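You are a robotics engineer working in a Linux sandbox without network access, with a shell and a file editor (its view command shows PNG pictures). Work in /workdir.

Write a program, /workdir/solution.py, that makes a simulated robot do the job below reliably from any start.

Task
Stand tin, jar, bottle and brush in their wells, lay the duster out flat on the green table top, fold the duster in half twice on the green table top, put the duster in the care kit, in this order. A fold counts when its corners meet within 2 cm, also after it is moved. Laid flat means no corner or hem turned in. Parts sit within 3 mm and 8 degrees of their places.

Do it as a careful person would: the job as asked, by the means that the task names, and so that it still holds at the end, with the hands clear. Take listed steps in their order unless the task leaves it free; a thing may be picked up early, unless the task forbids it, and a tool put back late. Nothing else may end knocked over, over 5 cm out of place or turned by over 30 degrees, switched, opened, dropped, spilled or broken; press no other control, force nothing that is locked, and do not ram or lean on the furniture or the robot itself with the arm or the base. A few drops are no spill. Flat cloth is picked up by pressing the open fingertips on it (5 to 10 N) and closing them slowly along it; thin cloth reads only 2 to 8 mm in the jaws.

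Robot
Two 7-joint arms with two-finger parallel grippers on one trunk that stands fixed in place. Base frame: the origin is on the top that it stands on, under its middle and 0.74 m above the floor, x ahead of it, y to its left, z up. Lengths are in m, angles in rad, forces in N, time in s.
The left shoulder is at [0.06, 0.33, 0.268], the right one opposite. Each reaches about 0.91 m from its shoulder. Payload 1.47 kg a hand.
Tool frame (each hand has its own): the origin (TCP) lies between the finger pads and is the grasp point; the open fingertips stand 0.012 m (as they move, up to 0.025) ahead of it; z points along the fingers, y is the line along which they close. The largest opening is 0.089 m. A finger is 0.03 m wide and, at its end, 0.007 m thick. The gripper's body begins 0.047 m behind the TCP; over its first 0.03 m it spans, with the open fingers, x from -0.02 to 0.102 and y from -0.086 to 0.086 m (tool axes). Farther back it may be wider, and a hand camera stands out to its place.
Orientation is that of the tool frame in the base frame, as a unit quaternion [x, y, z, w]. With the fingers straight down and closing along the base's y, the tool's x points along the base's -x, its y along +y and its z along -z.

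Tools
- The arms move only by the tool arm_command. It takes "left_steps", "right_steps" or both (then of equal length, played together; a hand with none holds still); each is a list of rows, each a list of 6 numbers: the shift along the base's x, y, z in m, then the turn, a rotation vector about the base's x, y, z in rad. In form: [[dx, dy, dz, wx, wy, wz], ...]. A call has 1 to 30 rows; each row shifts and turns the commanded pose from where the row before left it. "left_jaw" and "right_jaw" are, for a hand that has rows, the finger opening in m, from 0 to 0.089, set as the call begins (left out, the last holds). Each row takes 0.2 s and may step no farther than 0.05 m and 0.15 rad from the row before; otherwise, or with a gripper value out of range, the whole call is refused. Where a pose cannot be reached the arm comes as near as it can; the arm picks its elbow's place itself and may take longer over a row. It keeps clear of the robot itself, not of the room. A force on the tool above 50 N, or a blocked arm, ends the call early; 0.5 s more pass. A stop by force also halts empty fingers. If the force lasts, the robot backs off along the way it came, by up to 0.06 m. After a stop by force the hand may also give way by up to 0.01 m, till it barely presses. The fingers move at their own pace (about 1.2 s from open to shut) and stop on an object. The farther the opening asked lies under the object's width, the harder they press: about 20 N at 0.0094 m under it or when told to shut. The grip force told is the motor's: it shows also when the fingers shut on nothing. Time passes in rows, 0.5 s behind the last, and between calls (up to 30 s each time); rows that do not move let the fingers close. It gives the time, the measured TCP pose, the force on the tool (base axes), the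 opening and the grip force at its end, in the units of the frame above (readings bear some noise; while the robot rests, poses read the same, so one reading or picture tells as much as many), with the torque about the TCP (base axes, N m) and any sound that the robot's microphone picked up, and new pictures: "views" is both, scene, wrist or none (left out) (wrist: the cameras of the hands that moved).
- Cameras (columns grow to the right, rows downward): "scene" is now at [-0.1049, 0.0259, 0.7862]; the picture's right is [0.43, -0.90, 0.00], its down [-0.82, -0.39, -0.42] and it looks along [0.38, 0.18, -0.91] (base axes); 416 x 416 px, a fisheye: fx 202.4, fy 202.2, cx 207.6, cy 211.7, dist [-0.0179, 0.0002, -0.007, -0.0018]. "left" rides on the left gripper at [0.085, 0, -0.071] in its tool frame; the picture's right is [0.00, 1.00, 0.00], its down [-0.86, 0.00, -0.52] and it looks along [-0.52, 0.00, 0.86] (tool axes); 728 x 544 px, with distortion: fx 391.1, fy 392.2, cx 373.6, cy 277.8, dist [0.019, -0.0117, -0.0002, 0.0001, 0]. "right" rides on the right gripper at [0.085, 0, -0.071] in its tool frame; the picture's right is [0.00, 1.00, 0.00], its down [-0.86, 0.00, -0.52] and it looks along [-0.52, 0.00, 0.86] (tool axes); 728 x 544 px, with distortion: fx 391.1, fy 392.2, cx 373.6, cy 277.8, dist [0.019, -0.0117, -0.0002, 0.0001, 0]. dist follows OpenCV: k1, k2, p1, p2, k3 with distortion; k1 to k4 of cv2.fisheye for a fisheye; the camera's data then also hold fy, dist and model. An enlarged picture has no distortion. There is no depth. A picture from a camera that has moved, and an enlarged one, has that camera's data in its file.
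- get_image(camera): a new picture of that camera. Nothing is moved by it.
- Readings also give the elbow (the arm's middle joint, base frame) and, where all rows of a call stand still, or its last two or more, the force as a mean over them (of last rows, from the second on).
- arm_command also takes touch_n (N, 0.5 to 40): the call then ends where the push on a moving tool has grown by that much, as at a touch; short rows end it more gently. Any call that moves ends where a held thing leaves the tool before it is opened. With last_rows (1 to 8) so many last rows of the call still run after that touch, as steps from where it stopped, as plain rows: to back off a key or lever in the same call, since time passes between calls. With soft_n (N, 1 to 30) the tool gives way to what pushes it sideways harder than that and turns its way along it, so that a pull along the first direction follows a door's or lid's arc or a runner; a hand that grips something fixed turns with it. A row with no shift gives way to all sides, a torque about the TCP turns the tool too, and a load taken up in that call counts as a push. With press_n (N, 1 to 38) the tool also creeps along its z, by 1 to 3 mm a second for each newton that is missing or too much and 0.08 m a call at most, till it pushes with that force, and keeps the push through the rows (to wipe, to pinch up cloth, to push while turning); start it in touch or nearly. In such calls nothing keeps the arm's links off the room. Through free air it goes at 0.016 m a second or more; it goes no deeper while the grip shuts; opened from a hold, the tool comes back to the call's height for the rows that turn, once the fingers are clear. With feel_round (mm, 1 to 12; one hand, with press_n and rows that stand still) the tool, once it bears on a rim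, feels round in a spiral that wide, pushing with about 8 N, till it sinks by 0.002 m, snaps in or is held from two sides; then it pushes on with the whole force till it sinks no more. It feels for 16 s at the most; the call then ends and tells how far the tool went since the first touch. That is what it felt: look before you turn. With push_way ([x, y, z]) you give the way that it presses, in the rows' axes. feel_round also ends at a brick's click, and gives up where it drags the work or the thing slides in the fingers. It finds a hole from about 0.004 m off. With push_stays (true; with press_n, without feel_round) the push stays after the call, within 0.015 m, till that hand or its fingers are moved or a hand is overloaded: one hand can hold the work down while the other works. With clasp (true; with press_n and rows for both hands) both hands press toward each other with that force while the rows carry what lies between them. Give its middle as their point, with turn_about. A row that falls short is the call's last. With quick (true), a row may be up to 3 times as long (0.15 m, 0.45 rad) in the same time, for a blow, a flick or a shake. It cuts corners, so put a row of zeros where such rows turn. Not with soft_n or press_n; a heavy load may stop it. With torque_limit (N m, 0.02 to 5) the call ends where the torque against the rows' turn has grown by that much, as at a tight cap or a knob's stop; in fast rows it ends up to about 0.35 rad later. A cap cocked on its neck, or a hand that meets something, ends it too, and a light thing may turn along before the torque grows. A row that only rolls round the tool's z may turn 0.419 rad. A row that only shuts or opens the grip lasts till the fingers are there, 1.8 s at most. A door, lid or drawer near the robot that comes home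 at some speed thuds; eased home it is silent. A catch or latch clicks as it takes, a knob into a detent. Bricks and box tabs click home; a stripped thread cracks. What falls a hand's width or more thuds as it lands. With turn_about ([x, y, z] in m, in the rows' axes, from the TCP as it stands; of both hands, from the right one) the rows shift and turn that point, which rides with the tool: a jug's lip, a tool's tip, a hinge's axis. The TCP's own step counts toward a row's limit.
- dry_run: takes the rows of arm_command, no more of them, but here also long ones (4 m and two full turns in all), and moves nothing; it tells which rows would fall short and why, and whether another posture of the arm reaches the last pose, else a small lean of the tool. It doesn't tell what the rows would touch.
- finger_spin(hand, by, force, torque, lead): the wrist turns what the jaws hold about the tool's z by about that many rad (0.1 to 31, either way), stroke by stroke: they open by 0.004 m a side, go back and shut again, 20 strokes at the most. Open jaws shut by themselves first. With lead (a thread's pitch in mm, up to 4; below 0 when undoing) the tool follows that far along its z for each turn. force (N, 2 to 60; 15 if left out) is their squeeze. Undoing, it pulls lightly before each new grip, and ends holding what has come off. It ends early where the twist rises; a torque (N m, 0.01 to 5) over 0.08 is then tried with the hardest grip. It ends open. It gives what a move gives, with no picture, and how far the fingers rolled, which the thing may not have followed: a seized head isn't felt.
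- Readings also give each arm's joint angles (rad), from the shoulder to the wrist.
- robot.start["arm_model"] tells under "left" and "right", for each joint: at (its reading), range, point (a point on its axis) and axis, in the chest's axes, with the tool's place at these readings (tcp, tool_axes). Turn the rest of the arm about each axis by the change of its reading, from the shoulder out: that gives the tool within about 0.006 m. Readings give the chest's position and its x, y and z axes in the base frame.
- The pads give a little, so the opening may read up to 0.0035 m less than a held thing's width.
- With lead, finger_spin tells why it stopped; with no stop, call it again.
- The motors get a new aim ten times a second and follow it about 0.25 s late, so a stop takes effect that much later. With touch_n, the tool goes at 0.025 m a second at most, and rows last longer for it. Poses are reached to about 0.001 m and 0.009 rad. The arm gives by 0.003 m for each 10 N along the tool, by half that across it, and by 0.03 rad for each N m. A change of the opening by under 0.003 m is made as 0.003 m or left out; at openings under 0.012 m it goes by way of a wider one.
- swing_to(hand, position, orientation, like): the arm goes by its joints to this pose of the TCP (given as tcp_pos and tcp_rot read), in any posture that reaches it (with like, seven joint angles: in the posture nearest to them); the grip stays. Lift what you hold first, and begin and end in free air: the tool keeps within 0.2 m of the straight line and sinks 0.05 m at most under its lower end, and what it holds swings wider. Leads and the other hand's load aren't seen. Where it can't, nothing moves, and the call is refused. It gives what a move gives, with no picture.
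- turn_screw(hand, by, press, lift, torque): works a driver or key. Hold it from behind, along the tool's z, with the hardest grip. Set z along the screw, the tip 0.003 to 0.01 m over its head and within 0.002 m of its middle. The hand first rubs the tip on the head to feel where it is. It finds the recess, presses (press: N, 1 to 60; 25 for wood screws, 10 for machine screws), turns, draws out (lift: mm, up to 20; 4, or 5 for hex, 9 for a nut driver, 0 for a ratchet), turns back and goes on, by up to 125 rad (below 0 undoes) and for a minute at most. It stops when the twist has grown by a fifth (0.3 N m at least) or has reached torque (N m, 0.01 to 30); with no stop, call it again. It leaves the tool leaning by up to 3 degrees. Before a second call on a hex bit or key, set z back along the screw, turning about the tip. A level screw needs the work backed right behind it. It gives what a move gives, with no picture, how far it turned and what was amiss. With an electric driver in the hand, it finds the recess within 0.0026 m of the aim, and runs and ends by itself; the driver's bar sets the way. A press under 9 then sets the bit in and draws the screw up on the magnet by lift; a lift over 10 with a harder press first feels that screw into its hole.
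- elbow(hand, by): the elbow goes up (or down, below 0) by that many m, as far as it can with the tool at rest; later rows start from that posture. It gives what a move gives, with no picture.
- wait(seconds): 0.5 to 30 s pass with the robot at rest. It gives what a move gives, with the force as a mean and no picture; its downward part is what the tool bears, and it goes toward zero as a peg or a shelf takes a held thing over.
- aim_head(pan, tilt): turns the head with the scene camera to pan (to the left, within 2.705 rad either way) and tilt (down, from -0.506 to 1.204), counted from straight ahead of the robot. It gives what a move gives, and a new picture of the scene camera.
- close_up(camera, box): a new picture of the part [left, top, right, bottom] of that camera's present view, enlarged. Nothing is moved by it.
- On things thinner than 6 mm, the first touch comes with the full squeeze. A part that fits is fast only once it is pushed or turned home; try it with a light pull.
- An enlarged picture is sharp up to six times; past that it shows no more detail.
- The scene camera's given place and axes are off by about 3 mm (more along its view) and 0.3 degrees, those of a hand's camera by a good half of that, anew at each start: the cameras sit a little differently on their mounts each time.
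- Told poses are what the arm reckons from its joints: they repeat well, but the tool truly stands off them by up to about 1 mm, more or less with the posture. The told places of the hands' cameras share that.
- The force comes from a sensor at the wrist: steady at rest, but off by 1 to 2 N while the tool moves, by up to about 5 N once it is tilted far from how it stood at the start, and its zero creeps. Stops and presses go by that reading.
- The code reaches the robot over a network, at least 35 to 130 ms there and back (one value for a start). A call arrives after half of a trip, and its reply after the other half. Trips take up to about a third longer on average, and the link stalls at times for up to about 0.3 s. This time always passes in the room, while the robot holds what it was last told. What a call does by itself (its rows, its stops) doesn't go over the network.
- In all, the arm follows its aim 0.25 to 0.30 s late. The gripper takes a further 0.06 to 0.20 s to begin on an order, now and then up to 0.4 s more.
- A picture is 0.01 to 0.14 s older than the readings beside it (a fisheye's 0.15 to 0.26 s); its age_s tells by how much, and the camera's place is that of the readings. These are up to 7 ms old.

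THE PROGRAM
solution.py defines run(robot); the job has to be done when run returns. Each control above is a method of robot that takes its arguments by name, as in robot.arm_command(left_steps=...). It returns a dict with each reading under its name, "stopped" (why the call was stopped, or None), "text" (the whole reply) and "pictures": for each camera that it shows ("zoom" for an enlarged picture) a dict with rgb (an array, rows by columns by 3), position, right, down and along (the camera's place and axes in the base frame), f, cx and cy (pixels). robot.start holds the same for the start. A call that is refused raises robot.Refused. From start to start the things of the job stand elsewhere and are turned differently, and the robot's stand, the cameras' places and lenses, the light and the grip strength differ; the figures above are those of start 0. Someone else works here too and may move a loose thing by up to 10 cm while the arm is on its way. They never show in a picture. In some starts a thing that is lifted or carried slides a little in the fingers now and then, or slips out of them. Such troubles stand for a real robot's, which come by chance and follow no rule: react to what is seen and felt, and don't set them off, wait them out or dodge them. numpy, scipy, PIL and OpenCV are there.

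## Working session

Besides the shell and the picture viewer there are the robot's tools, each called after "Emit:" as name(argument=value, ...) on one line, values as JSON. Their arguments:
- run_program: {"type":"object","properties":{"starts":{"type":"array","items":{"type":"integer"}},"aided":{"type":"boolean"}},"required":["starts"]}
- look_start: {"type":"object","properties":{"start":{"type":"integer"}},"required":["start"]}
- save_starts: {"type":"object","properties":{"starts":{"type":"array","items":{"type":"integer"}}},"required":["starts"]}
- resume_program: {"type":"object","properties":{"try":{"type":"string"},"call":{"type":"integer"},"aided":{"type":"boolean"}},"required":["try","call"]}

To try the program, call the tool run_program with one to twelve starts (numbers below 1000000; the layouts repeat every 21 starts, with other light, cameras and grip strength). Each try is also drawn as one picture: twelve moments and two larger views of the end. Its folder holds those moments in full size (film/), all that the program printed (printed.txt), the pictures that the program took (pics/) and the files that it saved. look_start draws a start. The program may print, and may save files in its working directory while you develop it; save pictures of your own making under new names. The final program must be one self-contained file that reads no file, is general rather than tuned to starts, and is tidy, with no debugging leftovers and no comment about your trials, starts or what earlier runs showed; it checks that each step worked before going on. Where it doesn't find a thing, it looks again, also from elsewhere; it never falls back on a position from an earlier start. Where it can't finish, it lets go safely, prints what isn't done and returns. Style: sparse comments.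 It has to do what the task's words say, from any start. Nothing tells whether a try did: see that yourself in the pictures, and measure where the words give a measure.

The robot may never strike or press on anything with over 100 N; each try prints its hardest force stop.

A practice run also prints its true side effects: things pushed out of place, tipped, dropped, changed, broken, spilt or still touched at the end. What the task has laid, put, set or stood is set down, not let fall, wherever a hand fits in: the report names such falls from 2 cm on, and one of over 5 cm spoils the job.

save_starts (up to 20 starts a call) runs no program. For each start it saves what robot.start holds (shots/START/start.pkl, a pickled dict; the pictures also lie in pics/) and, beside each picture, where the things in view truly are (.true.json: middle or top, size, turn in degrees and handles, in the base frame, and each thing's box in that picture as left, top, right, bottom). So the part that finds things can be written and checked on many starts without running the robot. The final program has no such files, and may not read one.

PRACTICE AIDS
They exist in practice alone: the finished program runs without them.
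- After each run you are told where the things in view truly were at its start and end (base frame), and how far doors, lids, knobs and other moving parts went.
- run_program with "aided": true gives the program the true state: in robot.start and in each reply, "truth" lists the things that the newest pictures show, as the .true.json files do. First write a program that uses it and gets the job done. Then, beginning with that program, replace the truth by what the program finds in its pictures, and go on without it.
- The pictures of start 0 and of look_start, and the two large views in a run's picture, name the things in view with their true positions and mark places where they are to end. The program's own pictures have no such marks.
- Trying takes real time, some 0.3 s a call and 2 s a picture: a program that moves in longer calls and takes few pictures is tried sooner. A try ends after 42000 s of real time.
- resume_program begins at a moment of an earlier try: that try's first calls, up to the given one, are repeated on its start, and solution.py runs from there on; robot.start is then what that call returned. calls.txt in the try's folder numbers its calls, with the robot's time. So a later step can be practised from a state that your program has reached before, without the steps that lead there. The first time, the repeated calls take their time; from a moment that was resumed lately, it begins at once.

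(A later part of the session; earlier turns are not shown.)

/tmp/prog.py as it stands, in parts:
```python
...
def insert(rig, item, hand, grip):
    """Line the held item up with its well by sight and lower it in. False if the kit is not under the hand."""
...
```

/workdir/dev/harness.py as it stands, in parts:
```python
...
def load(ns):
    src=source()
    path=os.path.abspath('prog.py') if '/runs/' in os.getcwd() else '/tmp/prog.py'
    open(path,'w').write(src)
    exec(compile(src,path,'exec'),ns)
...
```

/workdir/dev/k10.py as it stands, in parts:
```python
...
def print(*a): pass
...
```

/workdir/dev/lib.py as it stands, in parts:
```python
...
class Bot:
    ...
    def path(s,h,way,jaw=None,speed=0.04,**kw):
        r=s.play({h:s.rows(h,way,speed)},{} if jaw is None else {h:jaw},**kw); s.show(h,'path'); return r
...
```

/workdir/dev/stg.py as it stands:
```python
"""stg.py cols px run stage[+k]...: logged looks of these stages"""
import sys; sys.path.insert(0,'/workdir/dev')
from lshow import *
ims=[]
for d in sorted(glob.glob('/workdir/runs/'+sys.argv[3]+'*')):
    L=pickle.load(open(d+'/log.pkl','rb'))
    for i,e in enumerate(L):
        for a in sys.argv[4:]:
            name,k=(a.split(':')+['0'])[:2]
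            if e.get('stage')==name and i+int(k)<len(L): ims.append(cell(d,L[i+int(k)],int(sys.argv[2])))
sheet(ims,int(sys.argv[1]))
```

View /workdir/viz/m.png

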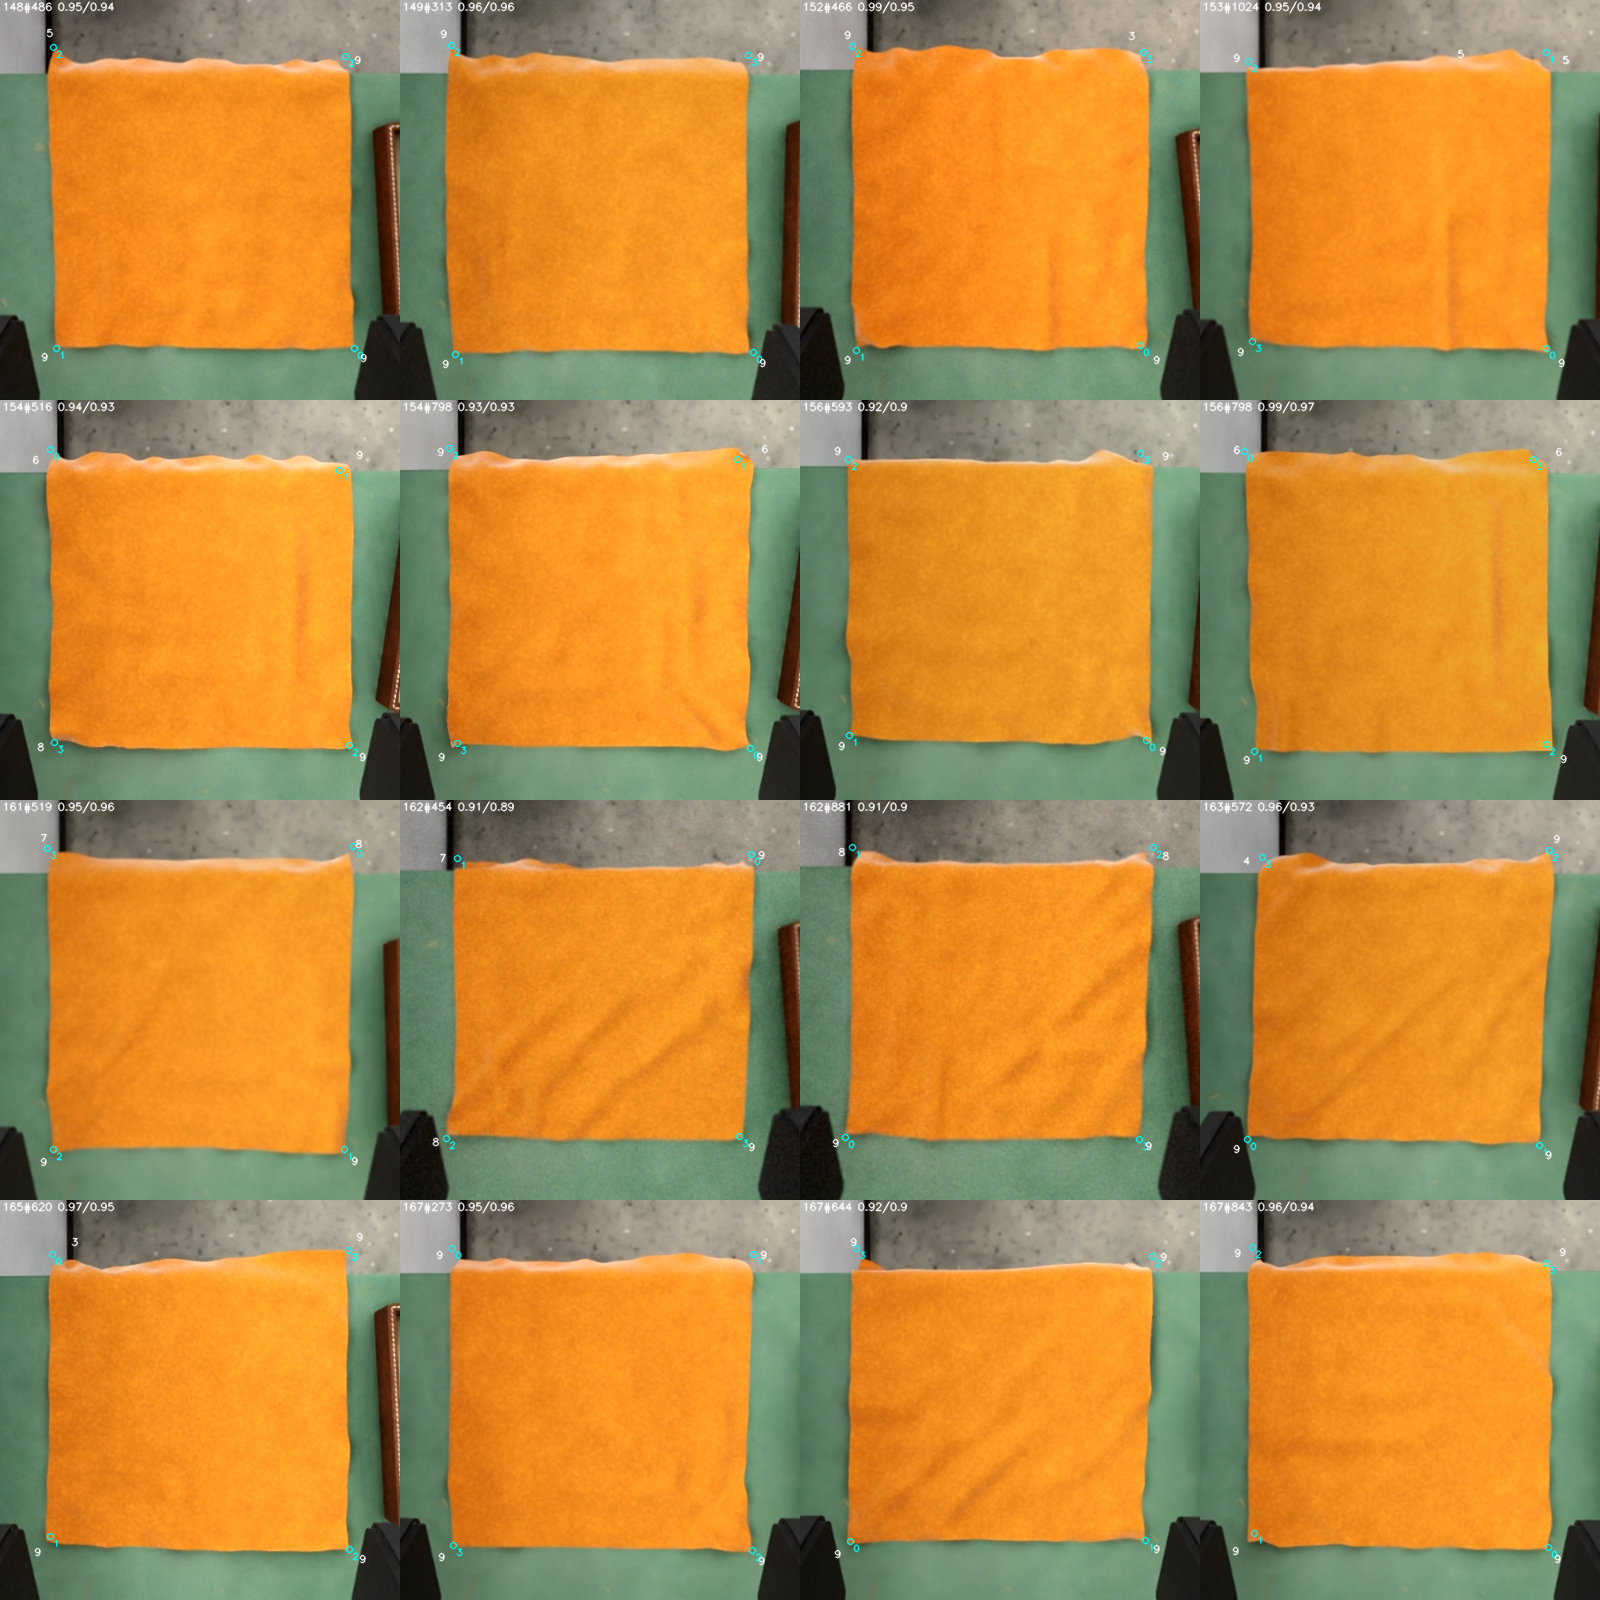

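```bash
cd /workdir && cat > dev/f1.py <<'E'
import sys,glob,pickle,numpy as np
mm=lambda v:str(np.round(np.array(v)*1000).astype(int).tolist()).replace(' ','')
for d in sorted(glob.glob(f'/workdir/runs/{sys.argv[1]}_*')):
    L=pickle.load(open(d+'/log.pkl','rb')); i0=int(d.split('start')[-1]); edge=0.5485 if i0%21 in (1,8,17,19) else 0.5985
    for i,e in enumerate(L):
        if e.get('stage')=='strip':
            A=np.array(L[i-1]['truth']['own_corners']); B=np.array(e['truth']['own_corners']); s=''
            j=max(k for k in range(i) if L[k].get('stage')=='flat'); F=np.array(L[j]['truth']['own_corners'])
            for sg in (1,-1):
                f=np.argmax(A[:,0]+sg*A[:,1]); n=np.argmax(-A[:,0]+sg*A[:,1])
                s+=f" | far{f} z0 {F[f,2]*1000:.0f} jut {(A[f,0]-edge)*1000:.0f} z {A[f,2]*1000:.0f} nominal {(A[n,0]+0.289-edge)*1000:.0f} near z {A[n,2]*1000:.0f} moved {mm(B[n]-A[n])} top-bot {mm(B[f]-B[n])}"
            print(i0,e['n'],s,[x['note'].split()[0] for x in L[max(j-2,0):j] if x['note']])
E
python dev/f1.py 124; awk '/^\[/{print}' runs/124_start148/trace.txt | sed -n 215,262p | cut -c1-170
```

```text
148 511  | far2 z0 17 jut 27 z -6 nominal 24 near z 1 moved [-5,-3,0] top-bot [13,15,0] | far3 z0 3 jut 18 z -18 nominal 24 near z 1 moved [0,-5,0] top-bot [-1,38,18] ['x', 'wipe']
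149 339  | far2 z0 10 jut 25 z -1 nominal 19 near z 1 moved [-13,-3,0] top-bot [7,12,0] | far3 z0 1 jut 15 z -11 nominal 21 near z 2 moved [11,-5,0] top-bot [-4,21,4] ['squa', 'N=22']
152 490  | far2 z0 5 jut 24 z -3 nominal 19 near z 1 moved [-11,0,0] top-bot [13,5,14] | far3 z0 1 jut 18 z -11 nominal 24 near z 15 moved [-1,-2,0] top-bot [1,-2,0] ['wipe', 'wipe']
153 1051  | far2 z0 1 jut 10 z -26 nominal 30 near z 1 moved [-28,4,0] top-bot [20,-1,18] | far1 z0 3 jut 18 z -14 nominal 23 near z 14 moved [-3,-4,-4] top-bot [0,15,2] ['wipe', 'wipe']
154 546  | far0 z0 4 jut 23 z -14 nominal 31 near z 1 moved [-8,2,0] top-bot [3,3,12] | far1 z0 1 jut 3 z -18 nominal 28 near z 9 moved [-6,1,-3] top-bot [16,10,6] ['wipe', 'wipe']
154 825  | far2 z0 2 jut 21 z -23 nominal 29 near z 14 moved [-14,3,-1] top-bot [6,4,1] | far1 z0 11 jut 11 z 9 nominal 25 near z 1 moved [-4,-4,0] top-bot [20,10,6] ['wipe', 'wipe']
156 619  | far2 z0 0 jut 7 z -24 nominal 33 near z 4 moved [-13,-3,-1] top-bot [14,-6,11] | far3 z0 8 jut 12 z -15 nominal 28 near z 12 moved [-3,-4,-2] top-bot [21,12,11] ['N=22', 'wipe']
156 823  | far0 z0 2 jut 21 z -10 nominal 20 near z 1 moved [-3,4,0] top-bot [4,-5,9] | far3 z0 1 jut 13 z -8 nominal 26 near z 17 moved [-8,-1,-1] top-bot [17,0,-9] ['wipe', 'bend']
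161 541  | far3 z0 1 jut 21 z -6 nominal 21 near z 4 moved [-3,1,-1] top-bot [5,4,7] | far0 z0 5 jut 23 z -9 nominal 21 near z 2 moved [-3,-2,0] top-bot [2,-1,2] ['squa', 'N=-6']
162 477  | far1 z0 8 jut 14 z -19 nominal 32 near z 1 moved [4,2,0] top-bot [18,-15,10] | far0 z0 6 jut 18 z -24 nominal 34 near z 9 moved [-8,-2,0] top-bot [3,0,0] ['N=4', 'wipe']
162 910  | far1 z0 1 jut 20 z -19 nominal 30 near z 1 moved [2,5,0] top-bot [10,-14,10] | far2 z0 6 jut 20 z -21 nominal 28 near z 1 moved [-10,0,0] top-bot [9,7,4] ['N=16', 'wipe']
163 597  | far3 z0 1 jut 17 z -13 nominal 29 near z 7 moved [0,4,0] top-bot [-1,-16,2] | far2 z0 14 jut 24 z -7 nominal 23 near z 1 moved [-13,5,0] top-bot [11,-1,3] ['wipe', 'wipe']
165 646  | far0 z0 1 jut 17 z -24 nominal 35 near z 10 moved [-6,-1,-2] top-bot [-14,-7,5] | far3 z0 11 jut 21 z 7 nominal 23 near z 5 moved [-2,-2,-3] top-bot [5,1,3] ['wipe', 'wipe']
167 296  | far0 z0 1 jut 20 z -22 nominal 24 near z 1 moved [-2,0,0] top-bot [2,3,0] | far1 z0 1 jut 14 z -12 nominal 19 near z 2 moved [-7,-1,-1] top-bot [8,4,7] ['N=-32', 'wipe']
167 672  | far3 z0 15 jut 20 z -15 nominal 28 near z 6 moved [-8,3,-3] top-bot [4,-14,0] | far2 z0 1 jut 12 z -26 nominal 29 near z 2 moved [-16,-1,-1] top-bot [22,5,18] ['wipe', 'wipe']
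167 865  | far2 z0 9 jut 20 z -22 nominal 35 near z 18 moved [-17,3,-7] top-bot [5,2,-3] | far3 z0 1 jut 4 z -14 nominal 22 near z 3 moved [-11,-2,1] top-bot [28,11,8] ['wipe', 'wipe']
[215 t=372.6 861s] arm_command {'press_n': 8.0, 'push_way': [0, 0, -1]} L n=5 p=[0.3574, 0.1978, 0.0271] F=[-1.3, 1.2, 7.4] o=0.0467/1.4
[216 t=375.4 880s] arm_command {'left_jaw': 0.005, 'press_n': 8.0, 'push_way': [0, 0, -1]} L n=5 p=[0.3577, 0.1979, 0.0293] F=[-0.4, 0.7, 8.6] o=0.0088/12.2
[217 t=381.6 925s] arm_command {'left_jaw': 0.0, 'press_n': 8.0, 'push_way': [0, 0, -1]} L n=4 p=[0.3578, 0.1979, 0.0295] F=[-1.2, 0.4, 6.9] o=0.0088/11.4
[218 t=383.2 935s] arm_command {'left_jaw': 0.0123, 'press_n': 8.0, 'push_way': [0, 0, -1]} L n=5 p=[0.3581, 0.198, 0.029] F=[-0.1, 0.6, 8.7] o=0.0127/0.2
[219 t=385.0 948s] arm_command {'left_jaw': 0.0, 'press_n': 8.0, 'push_way': [0, 0, -1]} L n=4 p=[0.3574, 0.1981, 0.0287] F=[-0.9, 1.0, 6.9] o=0.0027/12.8
[220 t=391.8 987s] arm_command {} L n=30 p=[0.2962, 0.1332, 0.1688] F=[0.1, 0.0, -0.3] o=0.0027/12.1
[221 t=393.6 1000s] arm_command {} L n=6 p=[0.2272, 0.1333, 0.0364] F=[0.0, 0.5, 0.0] o=0.0027/12.3
[222 t=395.2 1012s] arm_command {'press_n': 6, 'push_way': [0, 0, -1]} L n=5 p=[0.2276, 0.1332, 0.0307] F=[-0.7, 0.8, 5.2] o=0.0027/12.4
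[223 t=396.8 1025s] arm_command {'press_n': 6, 'push_way': [0, 0, -1]} L n=5 p=[0.2276, 0.1332, 0.0305] F=[-0.8, 0.8, 6.7] o=0.0027/12.1
[224 t=398.4 1037s] arm_command {'left_jaw': 0.0115, 'press_n': 6, 'push_way': [0, 0, -1]} L n=3 p=[0.2238, 0.133, 0.0304] F=[0.9, 0.2, 6.1] o=0.0115/0.0
[225 t=400.1 1048s] arm_command {'left_jaw': 0.023, 'press_n': 6, 'push_way': [0, 0, -1]} L n=3 p=[0.218, 0.1331, 0.0303] F=[0.4, 0.1, 3.7] o=0.0227/0.2
[226 t=401.5 1056s] arm_command {'left_jaw': 0.0345, 'press_n': 6, 'push_way': [0, 0, -1]} L n=3 p=[0.2127, 0.133, 0.0298] F=[1.1, 0.0, 6.3] o=0.0348/0.6
[227 t=403.1 1065s] arm_command {'left_jaw': 0.046, 'press_n': 6, 'push_way': [0, 0, -1]} L n=3 p=[0.2064, 0.1323, 0.028] F=[0.3, 0.4, 5.4] o=0.0465/0.6
[228 t=404.9 1069s] arm_command {} L n=6 p=[0.2053, 0.1335, 0.1123] F=[-0.1, 0.0, -0.1] o=0.046/0.0
[229 t=407.2 1071s] arm_command {'left_jaw': 0.089} L n=8 p=[0.2801, 0.1335, 0.3603] F=[-0.3, -0.3, -0.2] o=0.0887/0.1
[230 t=None 1072s] get_image {'camera': 'left'}
[231 t=417.7 1087s] arm_command {} L n=4 p=[0.3599, 0.2404, 0.3291] F=[-0.1, -0.4, -0.3] o=0.0887/0.1
[232 t=421.3 1090s] arm_command {'left_jaw': 0.046} L n=6 p=[0.3687, 0.0753, 0.1697] F=[-0.3, 0.1, 0.3] o=0.0455/0.0
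[233 t=423.6 1092s] arm_command {'left_jaw': 0.046} L n=3 p=[0.3682, 0.0745, 0.0833] F=[-0.3, 0.0, -0.2] o=0.0455/0.1
[234 t=426.3 1097s] arm_command {'touch_n': 6} L n=6 p=[0.3686, 0.0746, 0.0308] F=[0.0, 0.2, 0.0] o=0.0455/0.0
[235 t=427.9 1104s] arm_command {'press_n': 8.0, 'push_way': [0, 0, -1]} L n=5 p=[0.3697, 0.0737, 0.0248] F=[-2.1, 0.4, 9.1] o=0.0465/2.2
[236 t=429.5 1111s] arm_command {'press_n': 8.0, 'push_way': [0, 0, -1]} L n=5 p=[0.3697, 0.0739, 0.0249] F=[-2.0, -0.4, 8.0] o=0.0465/1.1
[237 t=432.3 1127s] arm_command {'left_jaw': 0.005, 'press_n': 8.0, 'push_way': [0, 0, -1]} L n=5 p=[0.3705, 0.0739, 0.0268] F=[-0.3, -0.9, 6.9] o=0.0047/2.7
[238 t=434.2 1140s] arm_command {'left_jaw': 0.0, 'press_n': 8.0, 'push_way': [0, 0, -1]} L n=4 p=[0.3703, 0.0737, 0.0267] F=[0.4, 0.4, 6.5] o=0.0008/28.1
[239 t=440.9 1167s] arm_command {} L n=30 p=[0.3588, 0.1328, 0.1662] F=[-0.4, 0.1, -0.2] o=0.0008/27.6
[240 t=442.8 1175s] arm_command {} L n=6 p=[0.4457, 0.1324, 0.0324] F=[-0.2, 0.0, 0.2] o=0.0008/27.7
[241 t=444.4 1182s] arm_command {'press_n': 6, 'push_way': [0, 0, -1]} L n=5 p=[0.4467, 0.1328, 0.0268] F=[-2.0, 0.4, 8.5] o=0.0008/28.1
[242 t=446.0 1191s] arm_command {'press_n': 6, 'push_way': [0, 0, -1]} L n=5 p=[0.4467, 0.1329, 0.0269] F=[-1.5, -0.1, 6.5] o=0.0008/27.8
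[243 t=447.6 1197s] arm_command {'left_jaw': 0.0115, 'press_n': 6, 'push_way': [0, 0, -1]} L n=3 p=[0.4508, 0.1333, 0.0271] F=[-1.9, -0.3, 7.3] o=0.0115/0.1
[244 t=449.2 1203s] arm_command {'left_jaw': 0.023, 'press_n': 6, 'push_way': [0, 0, -1]} L n=3 p=[0.4564, 0.133, 0.0271] F=[-1.4, -0.3, 5.1] o=0.0225/0.0
[245 t=450.8 1209s] arm_command {'left_jaw': 0.0345, 'press_n': 6, 'push_way': [0, 0, -1]} L n=3 p=[0.4631, 0.133, 0.0259] F=[-1.8, -0.1, 6.9] o=0.0348/0.3
[246 t=452.4 1214s] arm_command {'left_jaw': 0.046, 'press_n': 6, 'push_way': [0, 0, -1]} L n=3 p=[0.469, 0.1336, 0.0247] F=[-1.5, -0.1, 6.6] o=0.046/0.5
[247 t=454.3 1217s] arm_command {} L n=6 p=[0.4674, 0.1327, 0.1079] F=[-0.3, 0.0, -0.2] o=0.0455/0.0
[248 t=456.7 1219s] arm_command {'left_jaw': 0.089} L n=9 p=[0.2806, 0.1336, 0.3606] F=[-0.5, 0.1, 0.0] o=0.0887/0.1
[249 t=None 1219s] get_image {'camera': 'left'}
[250 t=460.9 1224s] arm_command {'left_jaw': 0.046} L n=7 p=[0.4467, 0.1349, 0.1699] F=[-0.1, 0.1, -0.4] o=0.0455/0.1
[251 t=465.0 1227s] swing_to {} R n=0 p=[0.2001, 0.0029, 0.1698] F=[-0.4, 0.4, 0.0] o=0.038/0.0
[252 t=466.4 1228s] arm_command {'right_jaw': 0.046} R n=1 p=[0.1999, 0.0014, 0.1701] F=[-0.2, 0.5, 0.0] o=0.046/0.0
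[253 t=468.1 1229s] arm_command {'left_jaw': 0.046, 'right_jaw': 0.046} L n=4 p=[0.4467, 0.1349, 0.0828] F=[-0.2, 0.2, -0.4] o=0.0455/0.1 R n=4 p=[0.1998, 0.1222, 0.087] 
[254 t=470.9 1233s] arm_command {'touch_n': 6} L n=6 p=[0.4474, 0.1357, 0.0312] F=[-0.3, 0.1, 0.7] o=0.0455/0.0 R n=6 p=[0.2, 0.1217, 0.0344] F=[-0.3, 0.6, -0.1] o=0.046/
[255 t=472.5 1238s] arm_command {'press_n': 8.0, 'push_way': [0, 0, -1]} L n=5 p=[0.4479, 0.1344, 0.0251] F=[-1.4, 0.6, 7.8] o=0.0465/1.1 R n=5 p=[0.2002, 0.1235, 0.028] 
[256 t=474.1 1244s] arm_command {'press_n': 8.0, 'push_way': [0, 0, -1]} L n=5 p=[0.4479, 0.1344, 0.0252] F=[-1.4, 0.5, 7.7] o=0.0465/1.7 R n=5 p=[0.2002, 0.1234, 0.0281]
[257 t=477.1 1259s] arm_command {'left_jaw': 0.005, 'right_jaw': 0.005, 'press_n': 8.0, 'push_way': [0, 0, -1]} L n=5 p=[0.4485, 0.135, 0.0271] F=[-0.4, -0.2, 8.2] o=0.00
[258 t=479.3 1270s] arm_command {'left_jaw': 0.0, 'right_jaw': 0.0, 'press_n': 8.0, 'push_way': [0, 0, -1]} L n=4 p=[0.4484, 0.1348, 0.0269] F=[-0.2, -0.5, 8.0] o=0.002/2
[259 t=485.1 1295s] arm_command {} L n=25 p=[0.2555, 0.2305, 0.3218] F=[0.0, 0.0, -0.2] o=0.0015/28.5 R n=25 p=[0.2478, 0.028, 0.321] F=[-0.3, 0.2, -0.3] o=0.002/28.0
[260 t=486.7 1302s] arm_command {} L n=4 p=[0.2935, 0.2376, 0.2373] F=[-0.5, 0.4, -0.4] o=0.0015/28.2 R n=4 p=[0.2868, 0.0236, 0.2385] F=[-0.1, 0.3, 0.2] o=0.002/27.4
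[261 t=487.7 1306s] elbow {'by': 0.0297} L n=0 p=[0.2934, 0.2374, 0.238] F=[-0.3, 0.2, -0.4] o=0.0015/27.5
[262 t=490.3 1320s] arm_command {} L n=9 p=[0.4248, 0.2403, 0.0323] F=[0.1, -0.1, 0.1] o=0.0015/28.2 R n=9 p=[0.4254, 0.0263, 0.0338] F=[0.4, 0.3, 2.6] o=0.002/27.8
```

```bash
cd /workdir && cp solution.py /tmp/sol124.py && cat > solution.py <<'E'
import sys; sys.path.insert(0,'/workdir/dev')
import harness,time
def run(robot):
    print(time.strftime('%X')); robot.wait(seconds=20); print(time.strftime('%X'))
E
grep -h "FLAT" runs/124_*/trace.txt -H | sed 's/runs.124_//;s/.trace.txt:##//'
```

```text
start148 FLAT n= 465 2353
start149 FLAT n= 296 1438
start152 FLAT n= 456 2795
start153 FLAT n= 994 4809
start154 FLAT n= 496 3359
start154 FLAT n= 776 4422
start156 FLAT n= 573 2360
start156 FLAT n= 788 3628
start161 FLAT n= 493 2159
start162 FLAT n= 434 2096
start162 FLAT n= 857 4224
start163 FLAT n= 547 3343
start165 FLAT n= 600 3651
start167 FLAT n= 253 1138
start167 FLAT n= 622 3662
start167 FLAT n= 821 4632
```

Emit:
resume_program(try="124_start167", call=2, aided=true)

```text
start 167: the program ran to its end; ended at 25 s after 1 calls; force stops 0; side effects: none; picture: runs/125_start167/film.png
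truly, at the start (base frame, m): care kit middle [0.439, -0.25, 0.015], turned 90.0 degrees; horsehair brush middle [0.227, -0.175, 0.018], turned 78.0 degrees; balm tin middle [0.085, -0.199, 0.014], turned 5.0 degrees; wax jar middle [0.181, -0.094, 0.021], turned -176.0 degrees; duster middle [0.387, 0.139, 0.017], its own corners [[0.413, 0.011, 0.009], [0.415, 0.134, 0.001], [0.278, 0.179, 0.001], [0.46, 0.147, 0.001]], 25% lying open; green table top top [0.25, 0.012, 0.0], turned 0.0 degrees; care kit top [0.439, -0.2, 0.005], turned 90.0 degrees
truly, at the end (base frame, m): care kit middle [0.439, -0.25, 0.015], turned 90.0 degrees; horsehair brush middle [0.227, -0.175, 0.018], turned 78.0 degrees; balm tin middle [0.085, -0.199, 0.014], turned 5.0 degrees; wax jar middle [0.181, -0.094, 0.021], turned -176.0 degrees; duster middle [0.387, 0.139, 0.017], its own corners [[0.413, 0.011, 0.009], [0.415, 0.134, 0.001], [0.278, 0.179, 0.001], [0.46, 0.147, 0.001]], 25% lying open; green table top top [0.25, 0.012, 0.0], turned 0.0 degrees; care kit top [0.439, -0.2, 0.005], turned 90.0 degrees
09:22:56
09:23:06
```

Emit:
resume_program(try="124_start149", call=2, aided=true)

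```text
start 149: the program ran to its end; ended at 32 s after 1 calls; force stops 0; side effects: none; picture: runs/126_start149/film.png
truly, at the start (base frame, m): care kit middle [0.446, -0.211, 0.015], turned 89.0 degrees; horsehair brush middle [0.196, -0.072, 0.018], turned -155.0 degrees; balm tin middle [0.058, -0.196, 0.014], turned 173.0 degrees; wax jar middle [0.232, -0.367, 0.021], turned 79.0 degrees; lotion bottle middle [0.296, -0.381, 0.042], turned 95.0 degrees; duster middle [0.375, 0.19, 0.02], its own corners [[0.407, 0.06, 0.001], [0.388, 0.19, 0.001], [0.276, 0.295, 0.001], [0.43, 0.174, 0.021]], 20% lying open; green table top top [0.25, 0.012, 0.0], turned 0.0 degrees; care kit top [0.447, -0.161, 0.005], turned 89.0 degrees
truly, at the end (base frame, m): care kit middle [0.446, -0.211, 0.015], turned 89.0 degrees; horsehair brush middle [0.196, -0.072, 0.018], turned -155.0 degrees; balm tin middle [0.058, -0.196, 0.014], turned 173.0 degrees; wax jar middle [0.232, -0.367, 0.021], turned 79.0 degrees; lotion bottle middle [0.296, -0.381, 0.042], turned 95.0 degrees; duster middle [0.375, 0.19, 0.02], its own corners [[0.407, 0.06, 0.001], [0.388, 0.19, 0.001], [0.276, 0.295, 0.001], [0.43, 0.174, 0.021]], 20% lying open; green table top top [0.25, 0.012, 0.0], turned 0.0 degrees; care kit top [0.447, -0.161, 0.005], turned 89.0 degrees
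09:23:26
09:23:37
```

```bash
cd /workdir && python dev/lshow.py 7 250 124_start166 124_start152:0:10
```

```text
(no output)
```

View /workdir/viz/m.png

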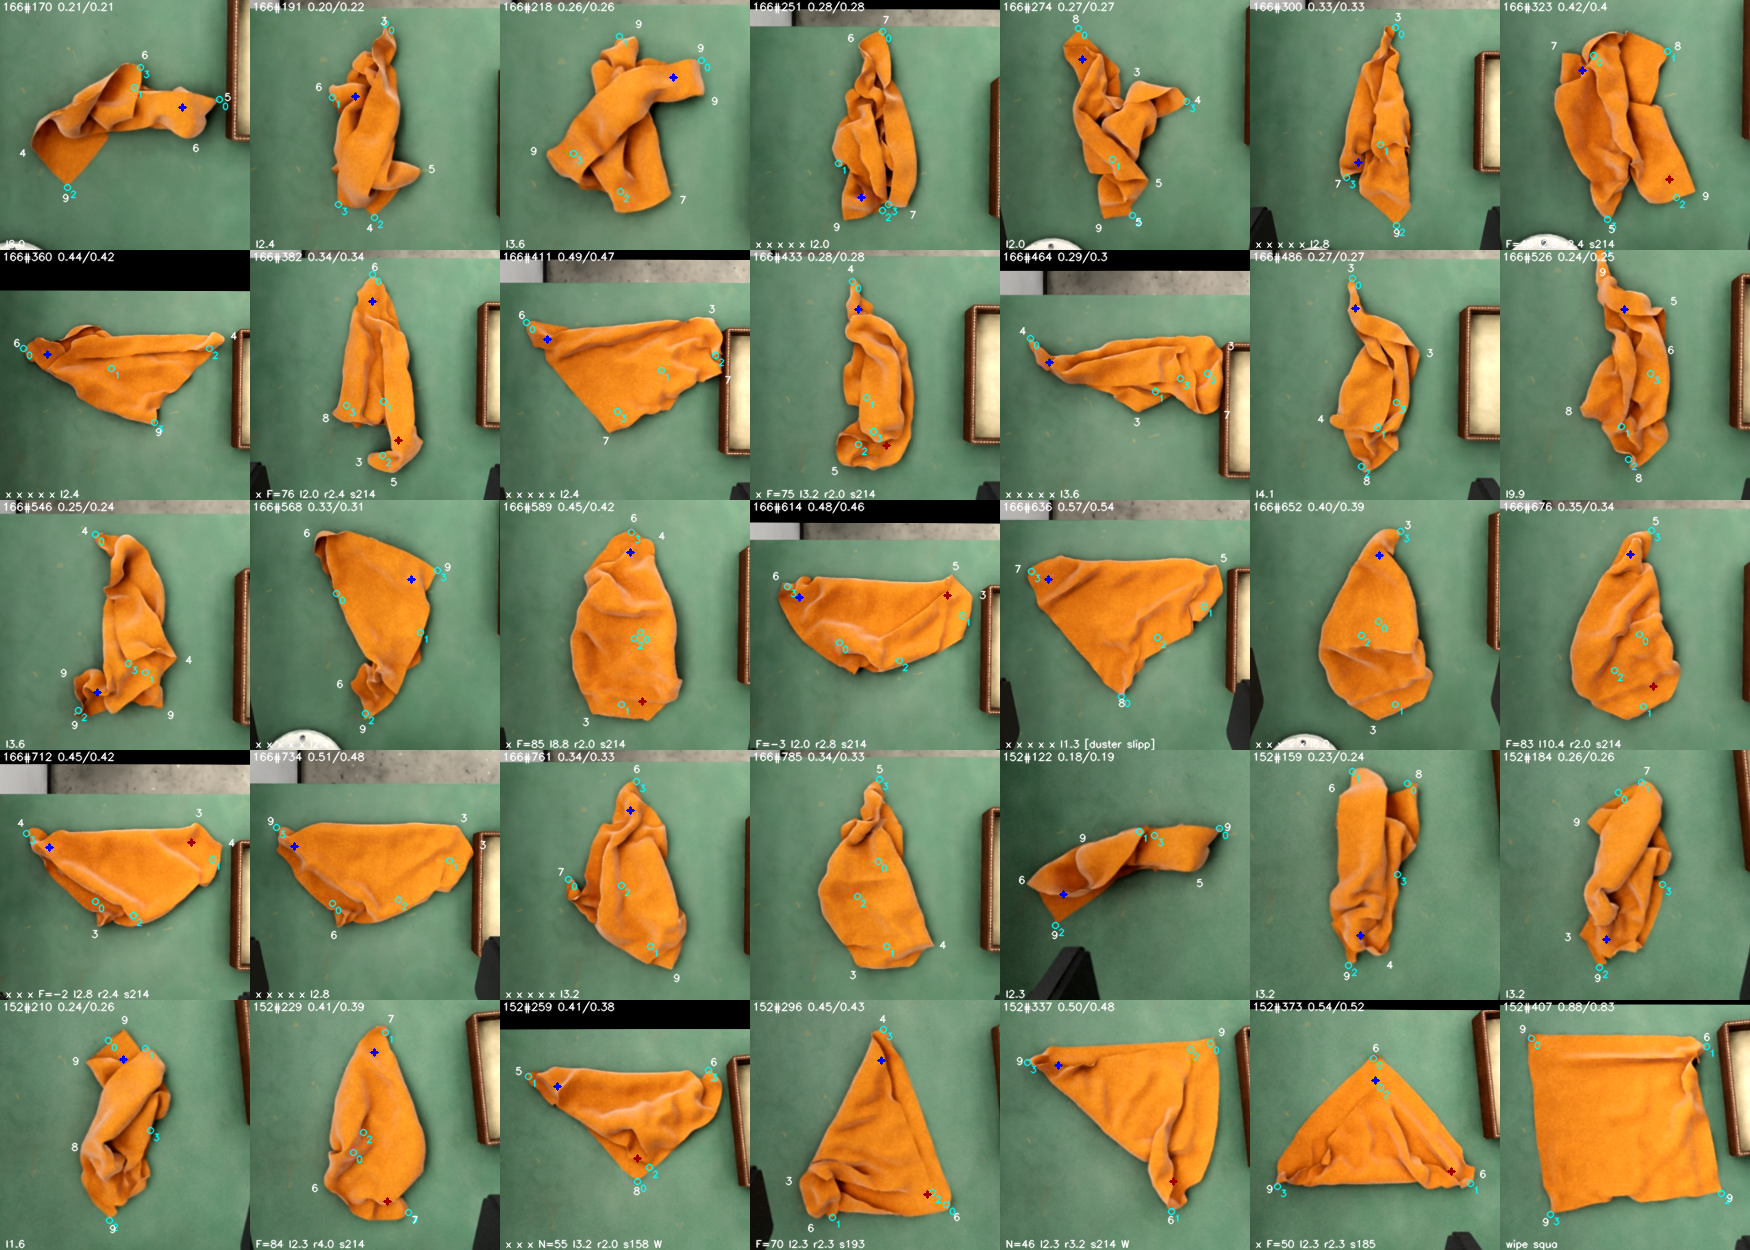

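```bash
cd /workdir && python dev/stg.py 6 300 124 packet:-1 packet tray:-1 tray
```

```text
(no output)
```

View /workdir/viz/m.png

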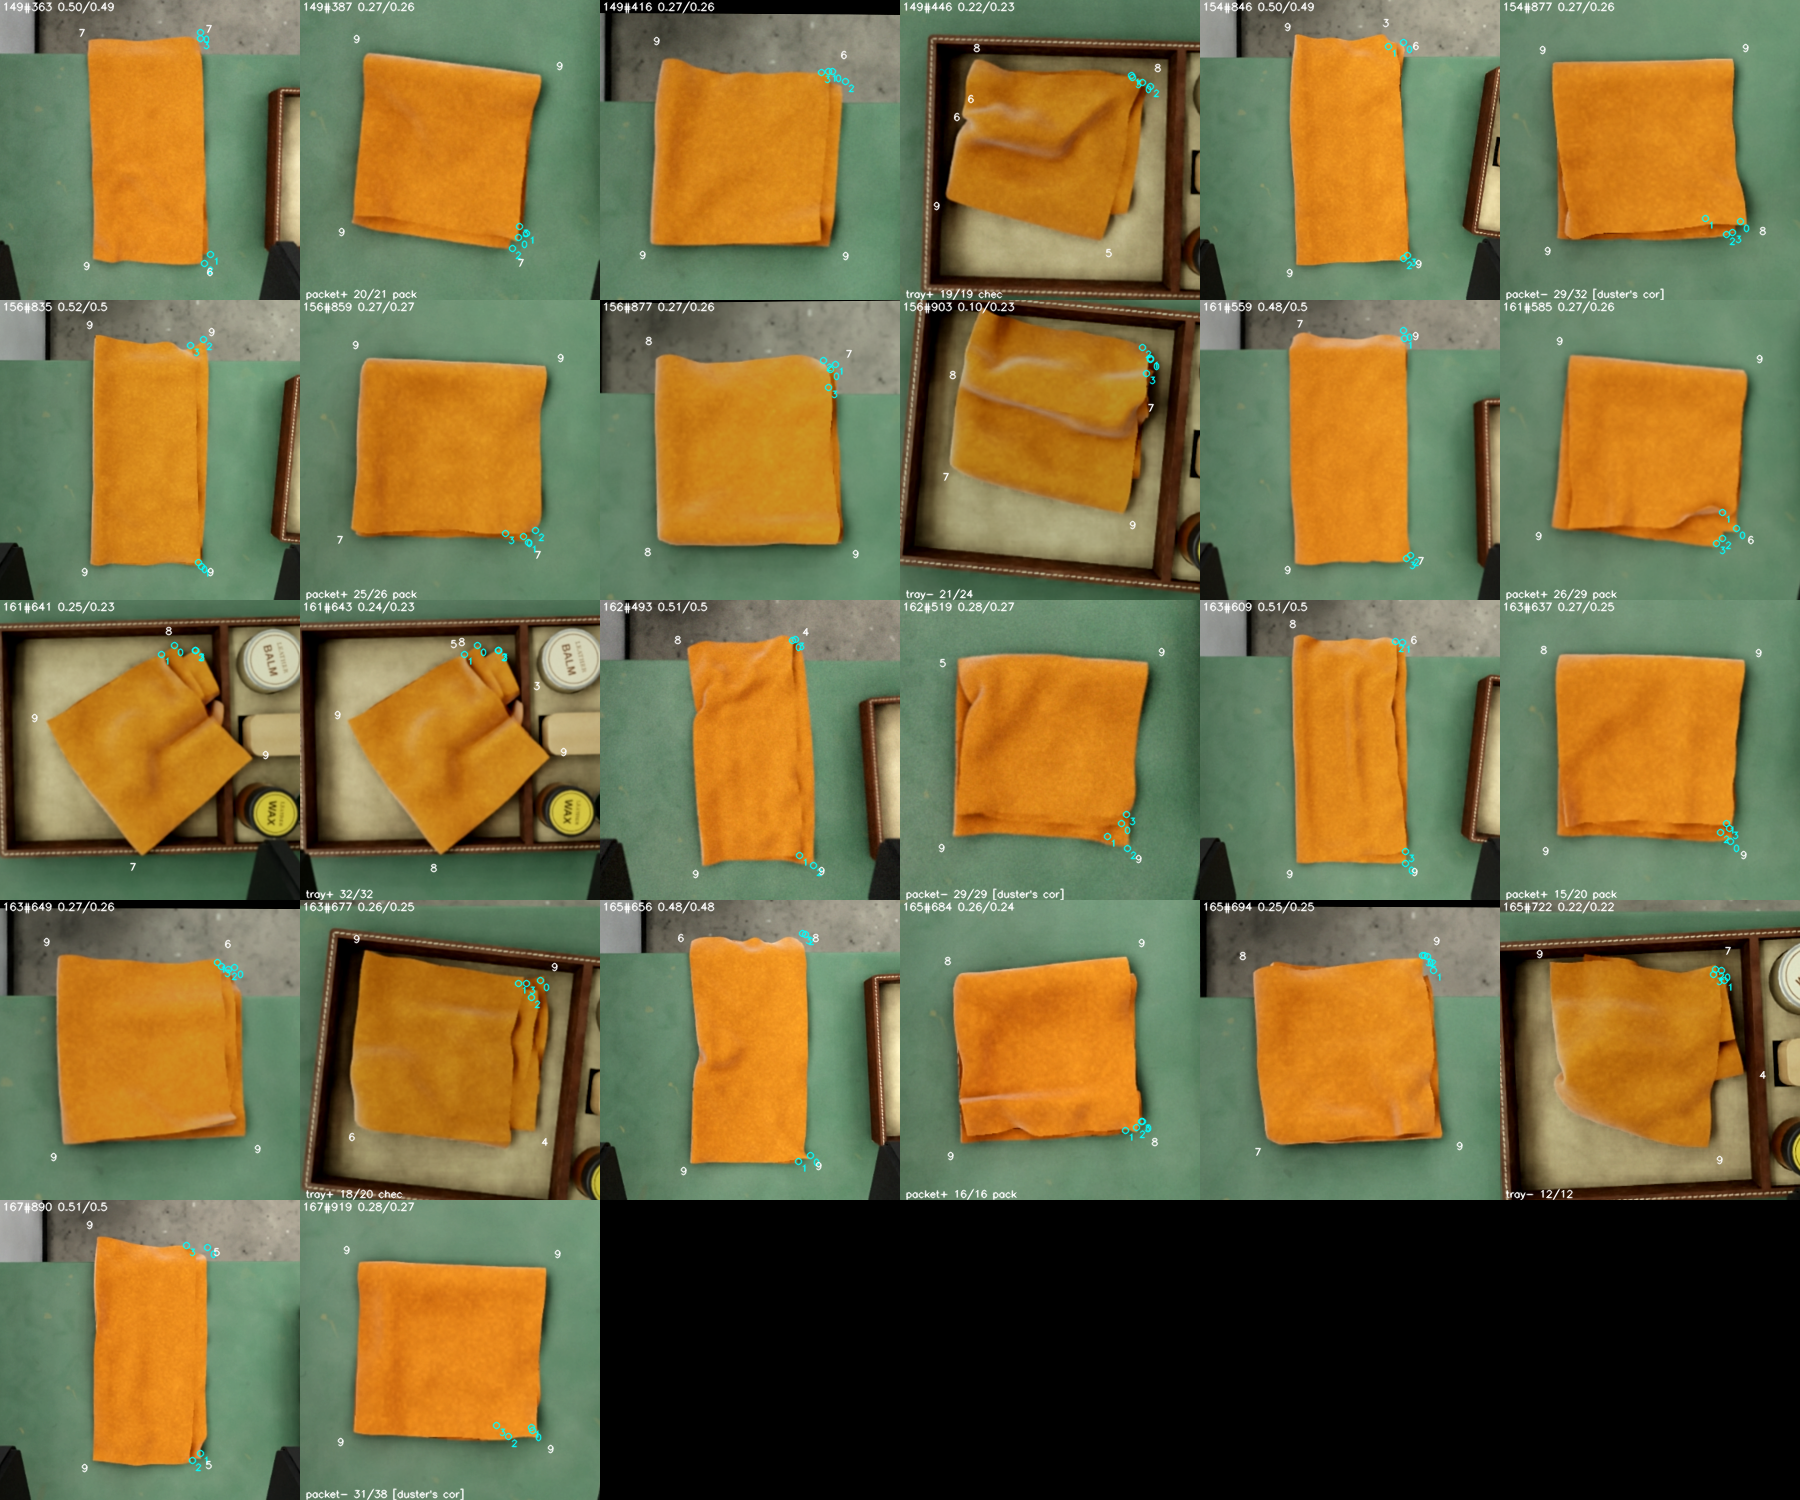

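```bash
cd /workdir && cat > dev/fl1.py <<'E'
import sys,glob,pickle,numpy as np,re,collections,os
from scipy.spatial.distance import cdist
SIDE=0.289; S=collections.defaultdict(list); n=0
for d in sorted(glob.glob('/workdir/runs/*_start*')):
    if not os.path.exists(d+'/log.pkl') or int(d.split('/')[-1][:3])<49: continue
    L=pickle.load(open(d+'/log.pkl','rb')); n+=len(L)
    for e,f in zip(L,L[1:]):
        a,b=e['area']/SIDE**2,f['area']/SIDE**2
        if not e['truth'] or a>0.75 or '[' in e['note'] or e.get('stage'): continue
        C=np.array(e['truth']['own_corners'])[:,:2]; M=dict(e['marks'])
        m=re.search(r' ([NF])=',e['note'])
        if len(M)==2 and m:
            D=cdist(list(M.values()),C); k=D.argmin(1); s=np.sort(D,1)
            kind=''.join(sorted('-' if x[0]>0.055 else 'C' if x[1]>0.075 else 'd' for x in s))
            rel='' if '-' in kind else 'adj' if (k[0]-k[1])%2 else 'diag'
            S[kind,rel,m[1]].append((a,b))
        elif len(M)==1:
            s=np.sort(cdist(list(M.values()),C)[0]); S['one','-' if s[0]>0.055 else 'C' if s[1]>0.075 else 'd',''].append((a,b))
print(n)
for k,v in sorted(S.items()):
    v=np.array(v); print(k,len(v),v.mean(0).round(2),'p>.75',(v[:,1]>0.75).mean().round(2),np.percentile(v[:,1],[20,50,80]).round(2))
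E
python dev/fl1.py; python dev/lshow.py 7 250 124_start163:0:13 124_start165:0:13 124_start153:0:9
```

```text
1211
('--', '', 'F') 10 [0.49 0.47] p>.75 0.0 [0.43 0.48 0.5 ]
('--', '', 'N') 3 [0.35 0.38] p>.75 0.0 [0.36 0.37 0.4 ]
('-C', '', 'F') 22 [0.46 0.56] p>.75 0.23 [0.4  0.54 0.79]
('-C', '', 'N') 14 [0.46 0.54] p>.75 0.07 [0.49 0.55 0.6 ]
('-d', '', 'F') 4 [0.37 0.37] p>.75 0.0 [0.3  0.32 0.42]
('-d', '', 'N') 3 [0.32 0.31] p>.75 0.0 [0.28 0.34 0.35]
('CC', 'adj', 'F') 29 [0.49 0.7 ] p>.75 0.52 [0.48 0.78 0.89]
('CC', 'adj', 'N') 27 [0.49 0.74] p>.75 0.59 [0.54 0.79 0.99]
('CC', 'diag', 'F') 21 [0.44 0.46] p>.75 0.0 [0.35 0.48 0.55]
('CC', 'diag', 'N') 9 [0.46 0.45] p>.75 0.0 [0.4  0.44 0.53]
('Cd', 'adj', 'F') 16 [0.47 0.65] p>.75 0.44 [0.38 0.6  0.94]
('Cd', 'adj', 'N') 18 [0.43 0.68] p>.75 0.39 [0.45 0.64 0.93]
('Cd', 'diag', 'F') 9 [0.37 0.41] p>.75 0.0 [0.35 0.42 0.47]
('Cd', 'diag', 'N') 8 [0.36 0.49] p>.75 0.12 [0.35 0.42 0.54]
('dd', 'adj', 'N') 3 [0.44 0.54] p>.75 0.0 [0.48 0.53 0.6 ]
('dd', 'diag', 'F') 2 [0.33 0.3 ] p>.75 0.0 [0.28 0.3  0.32]
('dd', 'diag', 'N') 4 [0.4  0.46] p>.75 0.0 [0.39 0.44 0.52]
('one', '-', '') 15 [0.28 0.3 ] p>.75 0.0 [0.25 0.3  0.33]
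('one', 'C', '') 87 [0.31 0.36] p>.75 0.0 [0.3  0.35 0.43]
('one', 'd', '') 44 [0.25 0.32] p>.75 0.0 [0.27 0.32 0.38]
```

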